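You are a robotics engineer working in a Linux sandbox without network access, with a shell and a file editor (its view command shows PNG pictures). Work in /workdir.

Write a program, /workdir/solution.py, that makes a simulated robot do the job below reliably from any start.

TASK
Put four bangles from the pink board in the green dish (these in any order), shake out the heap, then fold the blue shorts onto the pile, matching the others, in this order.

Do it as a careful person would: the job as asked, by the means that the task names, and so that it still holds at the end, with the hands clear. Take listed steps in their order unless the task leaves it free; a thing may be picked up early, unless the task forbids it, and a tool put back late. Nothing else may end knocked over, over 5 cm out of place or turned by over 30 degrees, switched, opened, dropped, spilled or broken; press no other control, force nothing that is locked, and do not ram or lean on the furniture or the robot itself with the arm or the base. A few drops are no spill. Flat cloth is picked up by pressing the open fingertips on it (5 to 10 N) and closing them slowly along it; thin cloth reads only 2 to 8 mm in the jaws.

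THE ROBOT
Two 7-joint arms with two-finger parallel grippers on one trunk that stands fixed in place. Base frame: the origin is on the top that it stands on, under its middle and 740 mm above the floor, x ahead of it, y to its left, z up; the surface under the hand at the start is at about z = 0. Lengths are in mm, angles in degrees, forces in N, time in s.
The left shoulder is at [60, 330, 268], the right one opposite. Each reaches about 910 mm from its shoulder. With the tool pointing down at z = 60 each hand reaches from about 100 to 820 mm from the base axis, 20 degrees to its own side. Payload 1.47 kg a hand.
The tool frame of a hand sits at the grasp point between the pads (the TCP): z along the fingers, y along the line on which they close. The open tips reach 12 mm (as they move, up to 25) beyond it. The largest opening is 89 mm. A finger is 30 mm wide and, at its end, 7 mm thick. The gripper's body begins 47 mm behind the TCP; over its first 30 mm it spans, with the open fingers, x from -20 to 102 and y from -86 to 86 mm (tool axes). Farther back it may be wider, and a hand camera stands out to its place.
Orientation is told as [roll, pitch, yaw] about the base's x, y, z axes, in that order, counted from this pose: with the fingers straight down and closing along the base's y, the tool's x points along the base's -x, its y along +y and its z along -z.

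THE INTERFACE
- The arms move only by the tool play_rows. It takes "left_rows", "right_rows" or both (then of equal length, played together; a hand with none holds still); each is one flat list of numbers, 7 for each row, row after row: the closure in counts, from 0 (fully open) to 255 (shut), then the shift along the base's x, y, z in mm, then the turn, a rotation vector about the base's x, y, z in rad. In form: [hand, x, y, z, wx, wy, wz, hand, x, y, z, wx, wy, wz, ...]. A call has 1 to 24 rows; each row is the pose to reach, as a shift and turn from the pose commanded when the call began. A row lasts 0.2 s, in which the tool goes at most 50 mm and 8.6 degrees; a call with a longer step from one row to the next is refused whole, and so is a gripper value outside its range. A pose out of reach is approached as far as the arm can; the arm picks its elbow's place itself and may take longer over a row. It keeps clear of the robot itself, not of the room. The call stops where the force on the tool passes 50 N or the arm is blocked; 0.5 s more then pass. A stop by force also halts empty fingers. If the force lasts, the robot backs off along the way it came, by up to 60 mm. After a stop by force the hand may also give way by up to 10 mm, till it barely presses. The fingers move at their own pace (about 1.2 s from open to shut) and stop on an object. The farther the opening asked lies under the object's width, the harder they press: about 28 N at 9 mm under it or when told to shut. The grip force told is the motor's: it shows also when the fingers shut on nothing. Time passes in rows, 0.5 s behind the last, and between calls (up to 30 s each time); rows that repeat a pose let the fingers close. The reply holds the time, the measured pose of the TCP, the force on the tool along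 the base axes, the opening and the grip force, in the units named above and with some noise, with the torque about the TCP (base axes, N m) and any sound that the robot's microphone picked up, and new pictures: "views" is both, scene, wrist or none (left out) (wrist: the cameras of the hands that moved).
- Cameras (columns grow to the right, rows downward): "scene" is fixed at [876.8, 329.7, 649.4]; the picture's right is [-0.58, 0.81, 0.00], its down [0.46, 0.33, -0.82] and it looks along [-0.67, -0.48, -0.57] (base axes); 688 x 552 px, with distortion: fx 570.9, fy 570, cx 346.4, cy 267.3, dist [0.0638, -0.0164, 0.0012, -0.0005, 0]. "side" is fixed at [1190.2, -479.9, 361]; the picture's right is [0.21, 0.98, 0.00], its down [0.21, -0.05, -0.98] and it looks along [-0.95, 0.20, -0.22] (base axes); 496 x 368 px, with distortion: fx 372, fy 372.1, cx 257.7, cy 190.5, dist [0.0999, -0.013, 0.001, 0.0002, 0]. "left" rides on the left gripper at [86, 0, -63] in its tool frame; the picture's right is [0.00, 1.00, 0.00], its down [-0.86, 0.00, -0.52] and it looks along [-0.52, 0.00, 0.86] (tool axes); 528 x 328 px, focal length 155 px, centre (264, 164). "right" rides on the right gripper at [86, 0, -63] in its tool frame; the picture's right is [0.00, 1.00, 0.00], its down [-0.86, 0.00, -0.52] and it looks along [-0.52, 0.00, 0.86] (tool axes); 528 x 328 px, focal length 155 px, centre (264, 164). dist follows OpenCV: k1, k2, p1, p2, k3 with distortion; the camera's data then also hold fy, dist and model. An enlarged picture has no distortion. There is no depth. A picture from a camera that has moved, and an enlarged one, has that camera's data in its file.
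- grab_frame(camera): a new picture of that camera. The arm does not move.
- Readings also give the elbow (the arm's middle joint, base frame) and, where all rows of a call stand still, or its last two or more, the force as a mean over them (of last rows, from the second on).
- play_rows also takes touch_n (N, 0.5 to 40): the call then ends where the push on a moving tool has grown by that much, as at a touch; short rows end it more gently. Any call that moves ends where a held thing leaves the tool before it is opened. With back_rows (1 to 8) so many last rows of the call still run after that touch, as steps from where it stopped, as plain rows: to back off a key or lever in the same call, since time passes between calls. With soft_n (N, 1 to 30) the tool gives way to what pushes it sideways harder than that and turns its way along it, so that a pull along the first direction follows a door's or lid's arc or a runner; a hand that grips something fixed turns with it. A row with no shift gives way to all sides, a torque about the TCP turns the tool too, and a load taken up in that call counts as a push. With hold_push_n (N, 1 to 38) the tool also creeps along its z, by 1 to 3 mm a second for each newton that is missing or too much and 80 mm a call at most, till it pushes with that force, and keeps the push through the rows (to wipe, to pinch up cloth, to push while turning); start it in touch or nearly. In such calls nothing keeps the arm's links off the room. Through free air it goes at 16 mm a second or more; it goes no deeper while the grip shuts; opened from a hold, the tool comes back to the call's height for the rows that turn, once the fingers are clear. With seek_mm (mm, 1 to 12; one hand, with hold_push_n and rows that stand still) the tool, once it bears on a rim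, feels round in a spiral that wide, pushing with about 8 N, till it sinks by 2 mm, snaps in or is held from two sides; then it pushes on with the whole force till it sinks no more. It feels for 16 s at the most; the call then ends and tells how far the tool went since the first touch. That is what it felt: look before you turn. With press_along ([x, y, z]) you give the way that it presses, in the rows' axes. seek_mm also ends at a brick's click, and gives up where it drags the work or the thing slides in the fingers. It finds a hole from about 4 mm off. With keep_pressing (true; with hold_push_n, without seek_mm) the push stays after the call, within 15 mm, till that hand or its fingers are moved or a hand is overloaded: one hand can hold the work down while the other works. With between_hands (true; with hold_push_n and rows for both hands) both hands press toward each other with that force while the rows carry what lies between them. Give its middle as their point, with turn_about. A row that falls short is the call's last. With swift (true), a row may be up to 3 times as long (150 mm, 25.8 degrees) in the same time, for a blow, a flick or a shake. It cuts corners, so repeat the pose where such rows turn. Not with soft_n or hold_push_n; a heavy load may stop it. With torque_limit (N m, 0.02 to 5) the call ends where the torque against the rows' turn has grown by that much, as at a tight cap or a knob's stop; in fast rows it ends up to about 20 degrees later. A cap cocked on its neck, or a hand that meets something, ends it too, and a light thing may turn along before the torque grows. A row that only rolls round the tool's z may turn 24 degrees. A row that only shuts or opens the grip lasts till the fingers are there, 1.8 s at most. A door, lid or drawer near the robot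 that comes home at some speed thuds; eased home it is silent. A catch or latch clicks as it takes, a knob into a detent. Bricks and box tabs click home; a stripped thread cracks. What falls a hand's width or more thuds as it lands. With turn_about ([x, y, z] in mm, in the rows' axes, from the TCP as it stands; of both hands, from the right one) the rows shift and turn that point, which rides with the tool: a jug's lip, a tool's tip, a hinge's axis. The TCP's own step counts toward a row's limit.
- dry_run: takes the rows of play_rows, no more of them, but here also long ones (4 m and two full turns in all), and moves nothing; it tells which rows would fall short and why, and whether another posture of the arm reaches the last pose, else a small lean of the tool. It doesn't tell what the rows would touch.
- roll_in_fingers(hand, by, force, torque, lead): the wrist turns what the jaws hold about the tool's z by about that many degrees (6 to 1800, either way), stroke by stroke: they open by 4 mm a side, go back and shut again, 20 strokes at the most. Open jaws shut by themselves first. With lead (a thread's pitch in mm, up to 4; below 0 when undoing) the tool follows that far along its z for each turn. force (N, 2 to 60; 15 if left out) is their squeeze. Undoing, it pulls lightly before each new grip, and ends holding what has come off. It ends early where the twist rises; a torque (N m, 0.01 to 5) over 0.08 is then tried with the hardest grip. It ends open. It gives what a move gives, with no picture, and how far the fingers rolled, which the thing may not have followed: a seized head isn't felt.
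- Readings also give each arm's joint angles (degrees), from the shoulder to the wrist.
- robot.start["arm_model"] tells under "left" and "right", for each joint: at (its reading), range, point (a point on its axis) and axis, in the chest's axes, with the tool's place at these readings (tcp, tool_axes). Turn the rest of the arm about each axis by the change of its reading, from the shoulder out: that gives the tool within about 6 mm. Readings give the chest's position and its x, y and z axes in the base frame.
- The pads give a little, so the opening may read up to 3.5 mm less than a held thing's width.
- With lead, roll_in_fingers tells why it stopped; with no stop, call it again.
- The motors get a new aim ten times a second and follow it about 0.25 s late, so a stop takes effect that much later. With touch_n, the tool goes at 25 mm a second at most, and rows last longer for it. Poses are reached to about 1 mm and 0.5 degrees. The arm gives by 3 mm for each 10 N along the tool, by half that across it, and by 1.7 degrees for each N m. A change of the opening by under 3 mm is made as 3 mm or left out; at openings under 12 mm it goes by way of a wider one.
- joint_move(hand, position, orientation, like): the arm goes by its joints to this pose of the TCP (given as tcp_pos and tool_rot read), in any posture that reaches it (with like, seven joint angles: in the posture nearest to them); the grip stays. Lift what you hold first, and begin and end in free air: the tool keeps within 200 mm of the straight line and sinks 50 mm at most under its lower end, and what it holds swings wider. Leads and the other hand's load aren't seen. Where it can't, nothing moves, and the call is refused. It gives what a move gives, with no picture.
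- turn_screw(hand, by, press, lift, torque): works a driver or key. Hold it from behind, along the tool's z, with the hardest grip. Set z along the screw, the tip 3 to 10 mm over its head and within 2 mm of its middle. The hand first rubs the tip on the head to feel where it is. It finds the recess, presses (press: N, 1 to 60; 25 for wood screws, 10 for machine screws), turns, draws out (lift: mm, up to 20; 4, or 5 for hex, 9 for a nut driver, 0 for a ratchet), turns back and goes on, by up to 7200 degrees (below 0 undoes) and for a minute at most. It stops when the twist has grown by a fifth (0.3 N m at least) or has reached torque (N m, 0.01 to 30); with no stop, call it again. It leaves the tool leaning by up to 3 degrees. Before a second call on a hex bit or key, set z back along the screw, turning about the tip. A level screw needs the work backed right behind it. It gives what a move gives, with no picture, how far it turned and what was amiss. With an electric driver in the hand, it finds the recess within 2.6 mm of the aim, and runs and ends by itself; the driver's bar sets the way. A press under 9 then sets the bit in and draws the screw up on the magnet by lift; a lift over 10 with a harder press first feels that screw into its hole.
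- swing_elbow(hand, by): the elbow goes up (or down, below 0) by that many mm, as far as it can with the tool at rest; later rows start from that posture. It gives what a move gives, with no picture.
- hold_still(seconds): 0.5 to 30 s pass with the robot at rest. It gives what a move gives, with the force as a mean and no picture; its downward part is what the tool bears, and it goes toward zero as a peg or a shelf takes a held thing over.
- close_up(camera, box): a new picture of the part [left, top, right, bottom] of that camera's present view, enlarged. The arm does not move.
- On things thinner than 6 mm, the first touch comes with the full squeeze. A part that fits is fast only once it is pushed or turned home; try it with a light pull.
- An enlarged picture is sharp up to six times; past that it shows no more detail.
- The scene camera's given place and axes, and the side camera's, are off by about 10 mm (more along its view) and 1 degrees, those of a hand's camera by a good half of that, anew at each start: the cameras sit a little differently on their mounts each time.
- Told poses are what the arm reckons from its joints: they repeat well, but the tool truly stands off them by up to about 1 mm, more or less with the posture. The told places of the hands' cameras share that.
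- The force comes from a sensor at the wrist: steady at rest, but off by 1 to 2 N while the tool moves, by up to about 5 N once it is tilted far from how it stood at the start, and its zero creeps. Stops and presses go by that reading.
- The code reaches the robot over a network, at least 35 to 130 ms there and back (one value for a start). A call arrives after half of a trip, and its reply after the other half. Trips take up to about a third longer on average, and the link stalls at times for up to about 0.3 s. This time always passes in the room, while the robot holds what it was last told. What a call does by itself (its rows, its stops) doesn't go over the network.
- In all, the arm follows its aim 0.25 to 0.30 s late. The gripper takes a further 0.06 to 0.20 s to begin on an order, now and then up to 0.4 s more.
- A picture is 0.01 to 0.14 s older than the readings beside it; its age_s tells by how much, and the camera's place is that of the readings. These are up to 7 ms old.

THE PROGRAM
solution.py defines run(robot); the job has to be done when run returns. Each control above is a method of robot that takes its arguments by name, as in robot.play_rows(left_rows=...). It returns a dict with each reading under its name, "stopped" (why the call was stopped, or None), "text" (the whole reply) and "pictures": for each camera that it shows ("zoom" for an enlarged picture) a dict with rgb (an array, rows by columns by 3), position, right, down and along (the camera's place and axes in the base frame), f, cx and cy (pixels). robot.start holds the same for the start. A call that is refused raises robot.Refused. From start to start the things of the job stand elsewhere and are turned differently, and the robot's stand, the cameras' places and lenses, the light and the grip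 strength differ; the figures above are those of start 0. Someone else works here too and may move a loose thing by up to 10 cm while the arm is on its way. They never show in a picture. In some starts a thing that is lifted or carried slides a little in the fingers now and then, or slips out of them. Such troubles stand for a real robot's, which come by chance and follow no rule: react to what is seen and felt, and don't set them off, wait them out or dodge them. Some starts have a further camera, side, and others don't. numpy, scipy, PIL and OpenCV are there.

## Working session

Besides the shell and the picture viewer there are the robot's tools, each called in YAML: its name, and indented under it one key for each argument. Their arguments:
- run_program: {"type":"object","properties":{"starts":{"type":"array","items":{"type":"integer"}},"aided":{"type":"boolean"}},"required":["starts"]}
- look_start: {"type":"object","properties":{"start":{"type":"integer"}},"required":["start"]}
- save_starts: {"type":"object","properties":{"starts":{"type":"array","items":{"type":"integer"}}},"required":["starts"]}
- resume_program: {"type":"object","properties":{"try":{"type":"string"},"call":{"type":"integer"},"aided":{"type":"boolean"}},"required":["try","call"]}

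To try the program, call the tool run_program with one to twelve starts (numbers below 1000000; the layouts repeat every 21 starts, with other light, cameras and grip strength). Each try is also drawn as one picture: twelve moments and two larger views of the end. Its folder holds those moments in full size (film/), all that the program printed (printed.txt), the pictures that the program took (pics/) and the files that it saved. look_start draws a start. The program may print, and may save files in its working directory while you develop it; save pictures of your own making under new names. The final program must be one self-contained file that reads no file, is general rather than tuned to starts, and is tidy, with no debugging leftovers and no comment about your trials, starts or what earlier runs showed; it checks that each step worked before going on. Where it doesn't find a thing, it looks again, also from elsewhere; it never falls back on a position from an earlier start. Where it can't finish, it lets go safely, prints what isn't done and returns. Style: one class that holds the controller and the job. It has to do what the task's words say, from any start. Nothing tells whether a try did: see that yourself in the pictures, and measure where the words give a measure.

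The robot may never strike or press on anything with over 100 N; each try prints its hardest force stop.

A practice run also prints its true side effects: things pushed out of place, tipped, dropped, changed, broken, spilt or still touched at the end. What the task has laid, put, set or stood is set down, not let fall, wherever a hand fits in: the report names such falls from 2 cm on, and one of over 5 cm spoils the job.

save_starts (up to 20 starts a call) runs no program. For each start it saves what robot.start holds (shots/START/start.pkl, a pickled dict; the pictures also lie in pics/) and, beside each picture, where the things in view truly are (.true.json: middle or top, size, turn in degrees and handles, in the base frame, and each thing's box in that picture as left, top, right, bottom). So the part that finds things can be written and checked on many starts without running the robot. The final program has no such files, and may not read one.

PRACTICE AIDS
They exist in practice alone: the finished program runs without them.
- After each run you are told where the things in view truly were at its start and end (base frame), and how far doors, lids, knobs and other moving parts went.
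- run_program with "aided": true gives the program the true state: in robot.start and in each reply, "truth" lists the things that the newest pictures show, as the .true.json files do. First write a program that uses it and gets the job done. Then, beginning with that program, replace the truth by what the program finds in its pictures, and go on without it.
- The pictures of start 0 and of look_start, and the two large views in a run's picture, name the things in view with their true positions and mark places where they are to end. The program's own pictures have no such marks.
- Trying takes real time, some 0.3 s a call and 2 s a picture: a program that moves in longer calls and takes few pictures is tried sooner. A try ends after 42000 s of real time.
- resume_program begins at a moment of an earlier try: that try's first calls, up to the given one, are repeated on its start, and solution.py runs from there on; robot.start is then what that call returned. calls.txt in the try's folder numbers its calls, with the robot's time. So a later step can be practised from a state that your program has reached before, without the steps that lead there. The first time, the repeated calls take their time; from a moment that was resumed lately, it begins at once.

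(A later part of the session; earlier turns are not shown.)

View /workdir/tmp/a.png

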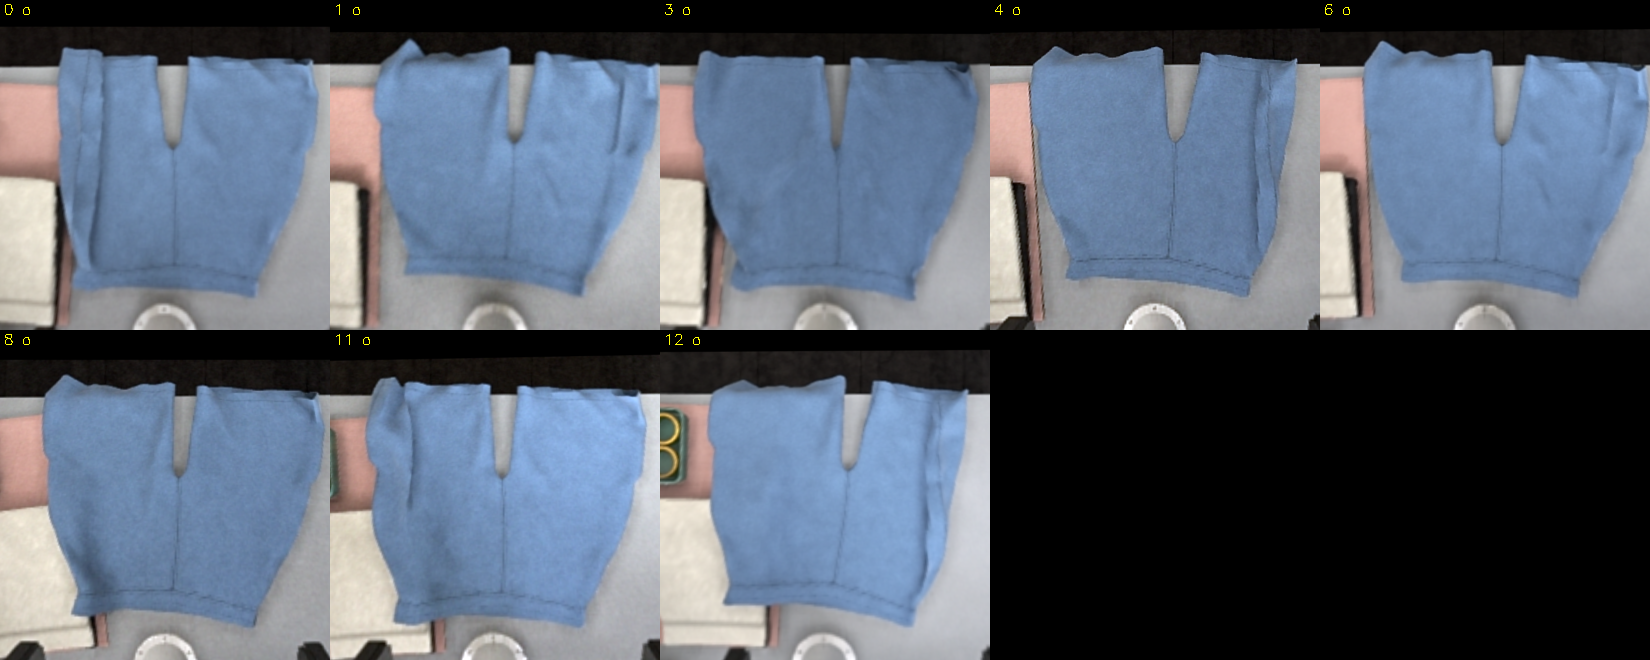

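```bash
cd /workdir && wc -l src/*.py && ls runs | tail -30
```

```text
   353 src/base.py
    89 src/dev.py
    17 src/e1.py
    22 src/e10.py
    18 src/e2.py
    19 src/e3.py
    45 src/e4.py
    52 src/e5.py
    50 src/e6.py
     8 src/e7.py
    34 src/e8.py
    23 src/e9.py
  1017 src/job.py
   893 src/job_032.py
   996 src/job_033.py
    20 src/x.py
    74 src/x_fold.py
  3730 total
032_start15
032_start2
032_start3
032_start4
032_start6
032_start8
033_start0
033_start1
033_start11
033_start12
033_start13
033_start14
033_start18
033_start2
033_start3
033_start4
033_start6
033_start8
034_start0
034_start1
034_start11
034_start12
034_start13
034_start14
034_start18
034_start2
034_start3
034_start4
034_start6
034_start8
```

```bash
cd /workdir && sed -n 1,520p src/job.py
```

```text
"""Put the bangles in the dish, shake out the shorts and fold them onto the pile.

Lengths are in mm and angles in degrees, in the robot's base frame.
"""
from itertools import combinations

import cv2
import numpy as np
from scipy.ndimage import minimum_filter1d
from scipy.optimize import least_squares
from scipy.spatial.transform import Rotation

HANDS = ("left", "right")
SHOULDER = {"left": np.array([60.0, 330.0]), "right": np.array([60.0, -330.0])}
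DOWN = np.diag([-1.0, 1.0, -1.0])
UP = np.array([0.0, 0.0, 1.0])
OPEN = 89.0
TABLE_FRONT = 600.0
HANGER = np.array([420.0, -420.0, 630.0])

BANGLES = 4
RING_RADIUS = 26.5
RING_HEIGHT = 14.0
DISH_SIDE = 145.0
DISH_RIM = 30.0
PILE_TOP = 43.0
PILE_LENGTH = 280.0
PILE_WIDTH = 319.0
WAIST = 375.0
WAISTBAND = 37.0
RISE = 285.0
GRIP_LEVEL = 330.0
GRIP_WIDTH = 292.0
BITE = 40.0


def unit(angle):
    return np.array([np.cos(np.radians(angle)), np.sin(np.radians(angle)), 0.0])


def heading(vector):
    return float(np.degrees(np.arctan2(vector[1], vector[0])))


def wrap(angle, middle=0.0, period=360.0):
    return (angle - middle + period / 2) % period + middle - period / 2


def at(point, z):
    return np.array([point[0], point[1], z], float)


def apart(a, b):
    return float(np.hypot(a[0] - b[0], a[1] - b[1]))


def tool(spin, lean=0.0, toward=0.0):
    """A hand pointing down, turned by spin, its fingers then leant toward a heading."""
    tilt = Rotation.from_rotvec(unit(toward - 90) * np.radians(lean))
    return (tilt * Rotation.from_euler("z", spin, degrees=True)).as_matrix() @ DOWN


class Job:
    def __init__(self, robot):
        self.robot = robot
        self.now = robot.start
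        self.opening = {hand: OPEN for hand in HANDS}
        self.mount = {hand: np.zeros(6) for hand in HANDS}
        self.white = {}
        self.dish = None
        self.stored = []
        self.pile = None

    # Readings

    def position(self, hand):
        return np.array(self.now[hand + "_tcp_pos"], float)

    def rotation(self, hand):
        turn = Rotation.from_euler("xyz", self.now[hand + "_tool_rot"], degrees=True)
        return turn.as_matrix() @ DOWN

    def force(self, hand):
        return np.array(self.now[hand + "_force"], float)

    def gap(self, hand):
        return self.now[hand + "_finger_gap"]

    def holds(self, hand):
        return self.opening[hand] == 0 and self.gap(hand) > 0.8

    def require_hold(self, *hands):
        for hand in hands:
            if not self.holds(hand):
                raise RuntimeError(f"the {hand} hand holds nothing")

    # Motion

    @staticmethod
    def counts(opening):
        return float(np.clip(255 * (1 - opening / OPEN), 0, 255))

    @staticmethod
    def between(start, goal, step, turn):
        """Poses from start to goal, for the same hands, no more than step and turn apart."""
        spans = {hand: (goal[hand][0] - p, Rotation.from_matrix(goal[hand][1] @ r.T).as_rotvec())
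                 for hand, (p, r) in start.items()}
        count = max(max(np.linalg.norm(shift) / step, np.degrees(np.linalg.norm(w)) / turn)
                    for shift, w in spans.values())
        count = max(1, int(np.ceil(count)))
        return [{hand: (start[hand][0] + shift * k / count,
                        Rotation.from_rotvec(w * k / count).as_matrix() @ start[hand][1])
                 for hand, (shift, w) in spans.items()} for k in range(1, count + 1)]

    def poses(self, hands):
        return {hand: (self.position(hand), self.rotation(hand)) for hand in hands}

    def play(self, poses, **options):
        rows = {}
        for hand, (p0, r0) in self.poses(poses[0]).items():
            rows[hand + "_rows"] = [
                float(value) for pose in poses
                for value in (self.counts(self.opening[hand]), *(pose[hand][0] - p0),
                              *Rotation.from_matrix(pose[hand][1] @ r0.T).as_rotvec())]
        self.now = self.robot.play_rows(views="none", **rows, **options)
        return self.now["stopped"]

    def follow(self, waypoints, step=48.0, rest=0, **options):
        """Go through waypoints, each a dict of hand: (position, rotation or None).

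        With touch_n, tell whether something was touched; any other stop is an error.
        """
        last = self.poses(waypoints[0])
        path = []
        for waypoint in waypoints:
            goal = {hand: (np.array(p, float), last[hand][1] if r is None else r)
                    for hand, (p, r) in waypoint.items()}
            path += self.between(last, goal, step, 8.3)
            last = goal
        path += [last] * rest
        while path:
            bridge = self.between(self.poses(last), path[0], 49.5, 8.5)[:-1][:12]
            count = 24 - len(bridge)
            if len(bridge) == 12:
                raise RuntimeError("a pose is out of reach")
            stopped = self.play(bridge + path[:count], **options)
            if stopped and "touch_n" in options and "changed by" in stopped:
                return True
            if stopped:
                raise RuntimeError(stopped)
            path = path[count:]
        return False

    def move(self, hand, position, rotation=None, **options):
        return self.follow([{hand: (position, rotation)}], **options)

    def shift(self, hand, by, **options):
        return self.move(hand, self.position(hand) + by, **options)

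    def travel(self, hand, position, spin, lean=0.0, toward=0.0, rest=1):
        """Go through free air to a pose, ending with the elbow up and the wrist unflipped."""
        rotation = tool(spin, lean, toward)
        joints = self.now[hand + "_joint angles"]
        if abs(joints[2]) > 20 or abs(joints[4]) > 80 or joints[5] < 10 or joints[1] < -30:
            self.by_joints(hand, position, spin, rotation)
        self.follow(self.turning_way(hand, position, spin, rotation), rest=rest)
        if abs(self.now[hand + "_joint angles"][2]) > 40:
            self.by_joints(hand, position, spin, rotation)

    def by_joints(self, hand, position, spin, rotation):
        bearing = heading(np.array(position[:2]) - SHOULDER[hand])
        sign = 1 if hand == "right" else -1
        like = [sign * bearing, 0, 0, 110, 0, 70, sign * wrap(bearing + 180 - spin)]
        angles = Rotation.from_matrix(rotation @ DOWN).as_euler("xyz", degrees=True)
        try:
            self.now = self.robot.joint_move(hand=hand, position=[float(v) for v in position],
                                             orientation=angles.tolist(), like=like)
        except self.robot.Refused as refusal:
            print("going straight, as the joint move was refused:", refusal)

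    def turning_way(self, hand, position, spin, rotation):
        """Waypoints to a pose which turn the hand the way round that its wrist allows."""
        bearing = heading(self.position(hand)[:2] - SHOULDER[hand])
        present = wrap(heading(self.rotation(hand)[:, 1]) - 90, bearing + 180)
        way = [{hand: (position, rotation)}]
        if abs(spin - present) > 150:
            way.insert(0, {hand: ((self.position(hand) + position) / 2, tool((spin + present) / 2))})
        return way

    def jaws(self, hands, *openings, **options):
        row = [float(value) for opening in openings
               for value in (self.counts(opening), 0, 0, 0, 0, 0, 0)]
        self.opening.update({hand: openings[-1] for hand in hands})
        self.now = self.robot.play_rows(views="none", **{hand + "_rows": row for hand in hands},
                                        **options)

    def pinch(self, targets, opening, height=0.0, inward=0.0):
        """Press the open fingertips on cloth and gather it; targets is hand: (point, rotation).

        A hand that catches too little tries again, shifted by inward.
        """
        for _ in range(3):
            self.opening.update({hand: opening for hand in targets})
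            self.follow([{hand: (at(p, height + self.ground(p) + z), r) for hand, (p, r) in targets.items()}
                         for z in (100, 56)], step=40)
            for hand, (point, rotation) in targets.items():
                if apart(self.position(hand), point) > 12:
                    raise RuntimeError(f"the {hand} hand does not reach the cloth")
                if not self.move(hand, at(point, 4), rotation, step=10, touch_n=4):
                    raise RuntimeError(f"the {hand} hand felt no cloth")
            self.jaws(list(targets), 5.0, 0.0, hold_push_n=7, press_along=[0, 0, -1])
            targets = {hand: (p + inward, r) for hand, (p, r) in targets.items() if self.gap(hand) < 2.2}
            if not targets:
                return
            self.jaws(list(targets), 14.0)
        raise RuntimeError("the fingers catch no cloth")

    # Pictures

    def view(self, hand, around=None, size=None):
        """A picture of a hand's camera, enlarged to size mm around a point if one is given."""
        whole = self.balanced(self.robot.grab_frame(camera=hand)["pictures"][hand], hand)
        if around is None:
            return whole
        half = whole["focal"] * size / 2 / np.linalg.norm(around - whole["origin"])
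        limit = np.array(whole["rgb"].shape[1::-1])
        middle = np.clip(self.pixels(whole, around), 20, limit - 20)
        box = [*np.maximum(middle - half, 0), *np.minimum(middle + half, limit)]
        reply = self.robot.close_up(camera=hand, box=[int(v) for v in box])
        return self.balanced(reply["pictures"]["zoom"], hand)

    def balanced(self, picture, hand):
        """A picture with its camera's data, scaled so that the table is a grey of 1."""
        rgb = picture["rgb"].astype(np.float32)
        smooth = cv2.blur(rgb, (5, 5))[::4, ::4].reshape(-1, 3) + 1
        light = smooth.mean(axis=1)
        bright = light > 0.45 * np.percentile(light, 95)
        light, tints = light[bright], (smooth / light[:, None])[bright]
        white = self.white.setdefault(hand, np.median(tints, axis=0))
        grey = np.abs(tints - white).sum(axis=1) < 0.08
        if grey.mean() > 0.15:
            white, light = np.median(tints[grey], axis=0), light[grey]
        return {"rgb": rgb / (white * np.median(light)).astype(np.float32), "hand": hand,
                "origin": np.array(picture["position"], float),
                "axes": np.array([picture[k] for k in ("right", "down", "along")], float).T,
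                "focal": picture["f"], "centre": np.array([picture["cx"], picture["cy"]])}

    def camera(self, view):
        """The camera's place and axes, with what is known about its mount put right."""
        mount = self.mount[view["hand"]]
        turn = Rotation.from_rotvec(np.radians(mount[3:])).as_matrix()
        return view["origin"] + view["axes"] @ mount[:3], view["axes"] @ turn

    def pixels(self, view, points):
        origin, axes = self.camera(view)
        local = (np.asarray(points) - origin) @ axes
        return view["centre"] + view["focal"] * local[..., :2] / np.maximum(local[..., 2:], 1e-3)

    def rays(self, view, pixels):
        origin, axes = self.camera(view)
        local = (np.asarray(pixels, float) - view["centre"]) / view["focal"]
        rays = np.concatenate([local, np.ones_like(local[..., :1])], axis=-1) @ axes.T
        return origin, rays / np.linalg.norm(rays, axis=-1, keepdims=True)

    def sample(self, view, points):
        pixels = self.pixels(view, points).astype(np.float32)
        return cv2.remap(view["rgb"], pixels, None, cv2.INTER_LINEAR)

    def plan(self, view, middle, reach, z):
        """The level plane at height z, a pixel to the mm, x along the rows; and its first point."""
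        first = np.array(middle[:2], float) - reach
        x, y = np.meshgrid(*(np.arange(2 * reach) + c for c in first))
        return self.sample(view, np.stack([x, y, np.full_like(x, z)], axis=-1)), first

    @staticmethod
    def colours(image, blur=1.0):
        """Brightness, and the shares by which green exceeds blue and red."""
        red, green, blue = cv2.split(cv2.GaussianBlur(image, (0, 0), blur))
        total = red + green + blue + 0.15
        return total / 3, (green - blue) / total, (green - red) / total

    @classmethod
    def denim(cls, image):
        light, over_blue, over_red = cls.colours(image)
        return (light > 0.13) & (over_red - over_blue > 0.065) & (over_blue < -0.02)

    @staticmethod
    def border(mask, least):
        """The outline of a mask's largest patch in steps of a pixel; None if under least pixels."""
        found = cv2.findContours(mask.astype(np.uint8), cv2.RETR_EXTERNAL, cv2.CHAIN_APPROX_NONE)[0]
        largest = max(found, key=cv2.contourArea, default=None)
        if largest is None or cv2.contourArea(largest) < least:
            return None
        points = largest[:, 0].astype(float)
        points = sum(np.roll(points, k, axis=0) for k in (-1, 0, 1)) / 3
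        length = np.cumsum(np.linalg.norm(points - np.roll(points, 1, axis=0), axis=1))
        marks = np.arange(length[-1])
        return np.stack([np.interp(marks, length, p, period=length[-1]) for p in points.T], axis=1)

    @staticmethod
    def corners(outline, span, widest):
        """The indices and angles of an outline's convex corners."""
        back, ahead = ((np.roll(outline, k, axis=0) - outline)[:, :2] @ [1, 1j] for k in (span, -span))
        angles = np.angle(ahead * back.conj(), deg=True) % 360
        sharpest = angles == minimum_filter1d(angles, 2 * span + 1, mode="wrap")
        indices = np.flatnonzero(sharpest & (angles < widest))
        return indices, angles[indices]

    def overlook(self, point, height, spin=180.0, size=None):
        """Look down on a point with the right hand's camera, clear of its fingers."""
        outward = at(point, 0) - 68 * unit(spin - 180) - at(SHOULDER["right"], 0)
        place = at(SHOULDER["right"], height) + outward * max(1, 260 / np.linalg.norm(outward))
        self.opening["right"] = OPEN
        self.travel("right", place, spin, 14, spin - 180)
        return self.view("right", None if size is None else at(point, 0), size)

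    # The things on the board

    def find_rings(self, view, middle, reach):
        image, first = self.plan(view, middle, reach, RING_HEIGHT)
        light, over_blue, over_red = self.colours(image)
        gold = np.clip((over_blue - 0.045) / 0.04, 0, 1) * (light > 0.2) * (over_red < 0.01)
        gold = gold.astype(np.float32)
        wide = cv2.dilate(gold, cv2.getStructuringElement(cv2.MORPH_ELLIPSE, (9, 9)))
        offsets = [np.round(RING_RADIUS * unit(a)[:2]).astype(int) for a in range(0, 360, 15)]
        around = sum(np.roll(wide, offset, axis=(0, 1)) for offset in offsets) / len(offsets)
        radius = np.hypot(*np.mgrid[-40:41, -40:41])
        kernel = np.exp(-0.5 * ((radius - RING_RADIUS) / 5) ** 2).astype(np.float32)
        match = cv2.filter2D(gold, -1, kernel / kernel.sum())
        match *= (around > 0.75) & (cv2.blur(gold, (11, 11)) < 0.5)
        rings = []
        while match.max() > 0.15:
            row, column = np.unravel_index(match.argmax(), match.shape)
            rings.append(at(first + [column, row], RING_HEIGHT))
            cv2.circle(match, (int(column), int(row)), 36, 0, -1)
        return [ring for ring in rings
                if ring[0] < TABLE_FRONT and sum(apart(ring, other) < 53 for other in rings) < 4]

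    def find_dish(self, view, middle, reach):
        """The middle of the dish's rim and the heading of a side."""
        image, first = self.plan(view, middle, reach, DISH_RIM)
        light, over_blue, over_red = self.colours(image)
        green = ((over_red > 0.035) & (over_blue > -0.005) & (light > 0.16)).astype(np.uint8)
        green = cv2.morphologyEx(green, cv2.MORPH_OPEN, np.ones((3, 3), np.uint8))
        count, labels = cv2.connectedComponents(cv2.dilate(green, np.ones((25, 25), np.uint8)))
        for label in range(1, count):
            points = np.argwhere((labels == label) & (green > 0))[:, ::-1].astype(np.float32)
            centre, sides, angle = cv2.minAreaRect(points)
            if all(DISH_SIDE - 12 < side < DISH_SIDE + 25 for side in sides):
                return at(first + centre, DISH_RIM), wrap(angle, 0, 90)
        return None

    def find_pile(self, view, middle, reach):
        """The corner where the top garment's two folds meet, and the heading of its long edge."""
        image, first = self.plan(view, middle, reach, PILE_TOP - 5)
        light, over_blue, over_red = self.colours(image, 2.0)
        cream = (light > 0.6) & (over_blue > 0.014) & (over_red > -0.04) & (over_red < 0.01)
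        cream = cv2.morphologyEx(cream.astype(np.uint8), cv2.MORPH_OPEN, np.ones((15, 15), np.uint8))
        outline = self.border(cream, 45000)
        if outline is None:
            return None
        outline = outline + first
        angle = wrap(cv2.minAreaRect(outline.astype(np.float32))[2], 0, 90)
        for _ in range(3):
            along, across = outline @ unit(angle)[:2], outline @ unit(angle + 90)[:2]
            front, side = np.percentile(along, 95), np.percentile(across, 5)
            on_front = (along > front - 14) & (across > side + 25) & (across < side + 210)
            on_side = (across < side + 14) & (along < front - 25) & (along > front - 240)
            if min(on_front.sum(), on_side.sum()) < 90:
                return None
            slopes = (np.polyfit(along[on_side], across[on_side], 1)[0],
                      -np.polyfit(across[on_front], along[on_front], 1)[0])
            point = (np.median(along[on_front]) * unit(angle)
                     + np.median(across[on_side]) * unit(angle + 90))
            angle += np.degrees(np.mean(slopes))
        return at(point, PILE_TOP - 5), angle

    def calibrate(self, views):
        """Fit the right camera's mount so that several views agree on the things of the board."""
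        marks, sightings = [], []
        for view in views:
            things = self.find_dish(view, (450, -80), 400), self.find_pile(view, (260, 0), 340)
            for point in self.find_rings(view, (450, -120), 340) + [t[0] for t in things if t]:
                known = [k for k, mark in enumerate(marks) if np.linalg.norm(mark - point) < 30]
                if not known:
                    marks.append(point)
                sightings.append((view, known[0] if known else len(marks) - 1, self.pixels(view, point)))
        if not sightings:
            return
        marks = np.array(marks)

        def misfit(x):
            self.mount["right"], places = x[:6], x[6:].reshape(-1, 3)
            errors = [(self.pixels(view, places[k]) - pixel) / view["focal"] * 300
                      for view, k, pixel in sightings]
            return np.concatenate([*errors, x[:6] / [5, 5, 10, 0.7, 0.7, 0.7], (places - marks)[:, 2] / 3])

        start = np.concatenate([self.mount["right"], marks.ravel()])
        self.mount["right"] = least_squares(misfit, start, loss="soft_l1", f_scale=1.5, max_nfev=15).x[:6]

    # The shorts in the pictures

    def cloth_outline(self, view, middle, reach, z=8.0):
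        """The outline of the shorts, which lie z above the table or the pile."""
        image, first = self.plan(view, middle, reach, z)
        outline = self.border(self.denim(image), 4000)
        if outline is None:
            return None
        outline = np.column_stack([outline + first, np.zeros(len(outline))])
        origin = self.camera(view)[0]
        raised = outline + (at(origin, 0) - outline) * PILE_TOP / (origin[2] - z)
        return np.where(self.ground(raised)[:, None] > 0, raised, outline)

    def ground(self, points):
        """The height of the pile's top where points lie over it, and 0 elsewhere."""
        if self.pile is None:
            return np.zeros(np.shape(points)[:-1])
        corner, angle = self.pile
        along, across = ((np.asarray(points) - corner) @ unit(angle + a) for a in (180, 90))
        return PILE_TOP * ((along > -10) & (along < PILE_LENGTH + 10) & (across > -10) & (across < PILE_WIDTH))

    def band_likeness(self, view, tip, along, inward):
        """How much the cloth beside an edge looks like the waistband: stitched, and smooth else."""
        s, t = np.meshgrid(np.arange(12.0, 62.0), np.arange(5.0, WAISTBAND + 15))
        strip = self.sample(view, at(tip, 8) + s[..., None] * along + t[..., None] * inward)
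        if self.denim(strip).mean() < 0.9:
            return -2.0
        light = np.log(strip.sum(axis=2) + 0.05)
        above, line, below = light[20:-8], light[24:-4], light[28:]
        stitching = np.minimum(np.clip(above - line, -0.1, 0.1).mean(axis=1),
                               np.clip(below - line, -0.1, 0.1).mean(axis=1)).max()
        shading = np.ptp(np.percentile(cv2.medianBlur(light[:36], 5), [4, 96]))
        return min(stitching / 0.02, 1.5) - max(shading - 0.15, 0) / 0.15

    def waist_corners(self, view, outline):
        """Corners as (likeness to the waist's, tip, way of the waist, way of the side), best first."""
        found = []
        for index, angle in zip(*self.corners(outline, 18, 130)):
            for sign in (1, -1):
                around = np.roll(outline, -index, axis=0)
                waist, side = around[sign * np.arange(8, 66)], around[-sign * np.arange(8, 30)]
                along = unit(heading(waist[-15:].mean(axis=0) - waist[:15].mean(axis=0)))
                inward = np.cross(UP, along)
                inward *= np.sign((side[-1] - around[0]) @ inward)
                tip = np.median(waist @ inward) * inward + np.median(side @ along) * along
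                beside = np.array([[tip - 14 * along + 20 * inward, tip + 20 * along - 14 * inward]])
                if self.sample(view, beside).mean(axis=2).min() > 0.4:
                    likeness = (self.band_likeness(view, tip, along, inward)
                                + np.exp(-np.ptp(waist @ inward) / 5) - abs(angle - 95) / 40)
                    found.append((likeness, tip, along, inward))
        return sorted(found, key=lambda corner: -corner[0])

    def find_free_corner(self, views):
        """The waist's other corner, where the silhouettes of the hanging shorts agree on a tip."""
        top = self.position("right")
        sights = []
        for view in views:
            outline = self.border(self.denim(view["rgb"]) & (view["rgb"].mean(axis=2) < 1), 1500)
            if outline is None:
                continue
            distance = np.linalg.norm(view["origin"] - top + WAIST * UP)
            indices, angles = self.corners(outline, max(5, int(18 * view["focal"] / distance)), 140)
            tips = outline[indices]
            inside = np.all((tips > 4) & (tips < np.array(view["rgb"].shape[1::-1]) - 5), axis=1)
            if inside.any():
                sights.append((*self.rays(view, tips[inside]), np.minimum((160 - angles[inside]) / 60, 1)))
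        best, corner = 1.0, None
        for (a, first, _), (b, second, _) in combinations(sights, 2):
            for ray in first:
                for other in second:
                    s, t = np.linalg.lstsq(np.stack([ray, -other], axis=1), b - a, rcond=None)[0]
                    point = (a + s * ray + b + t * other) / 2
                    if not (WAIST - 55 < top[2] - point[2] < WAIST + 5 and 40 < apart(point, top) < 160
                            and ray @ other < 0.96):
                        continue
                    support = sum(
                        np.max(weights * np.exp(-np.sum(np.cross(rays, point - origin) ** 2, axis=1) / 250))
                        for origin, rays, weights in sights)
                    if support > best:
                        best, corner = support, point
        return corner

    @staticmethod
    def in_seam_terms(outline, waist, angle):
        """An outline in two columns: down the middle seam from the waist, and to the seam's left."""
        return (outline - waist) @ np.array([unit(angle), unit(angle + 90)]).T

    def measure_open(self, view):
        """The waist's middle, the seam's heading and the outline in their terms, or None."""
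        outline = self.cloth_outline(view, (380, -380), 450)
        if outline is None:
            return None
        tips = outline[self.corners(outline, 25, 140)[0]]
        pairs = [(a, b) for a in tips for b in tips
                 if max(a[0], b[0]) < 330 and a[1] - b[1] > WAIST - 85 and apart(a, b) < WAIST + 35]
        if not pairs:
            return None
        left, right = min(pairs, key=lambda pair: pair[0][0] + pair[1][0])
        waist, angle = (left + right) / 2, heading(left - right) - 90
        along, across = self.in_seam_terms(outline, waist, angle).T
        central = np.abs(across) < 60
        notch = np.argmin(np.where(central & (along > 100), along, np.inf))
        start = np.median(along[central & (along < 100)])
        waist = waist + start * unit(angle)
        if abs(along[notch] - start - RISE) > 35:
            return None
        angle = heading(outline[notch] - waist)
        return waist, angle, self.in_seam_terms(outline, waist, angle)

    @staticmethod
    def sides(shape, level):
        """How far an outline in the seam's terms reaches to the right and to the left at a level."""
        cut = shape[np.abs(shape[:, 0] - level) < 4, 1]
        return (-cut.min(), cut.max()) if len(cut) else (0.0, 0.0)

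    def measure_halved(self, view):
        """Where the cross fold meets the middle fold, that fold's heading and the width, or None."""
        outline = self.cloth_outline(view, (380, -330), 400, z=15.0)
        if outline is None:
            return None
```

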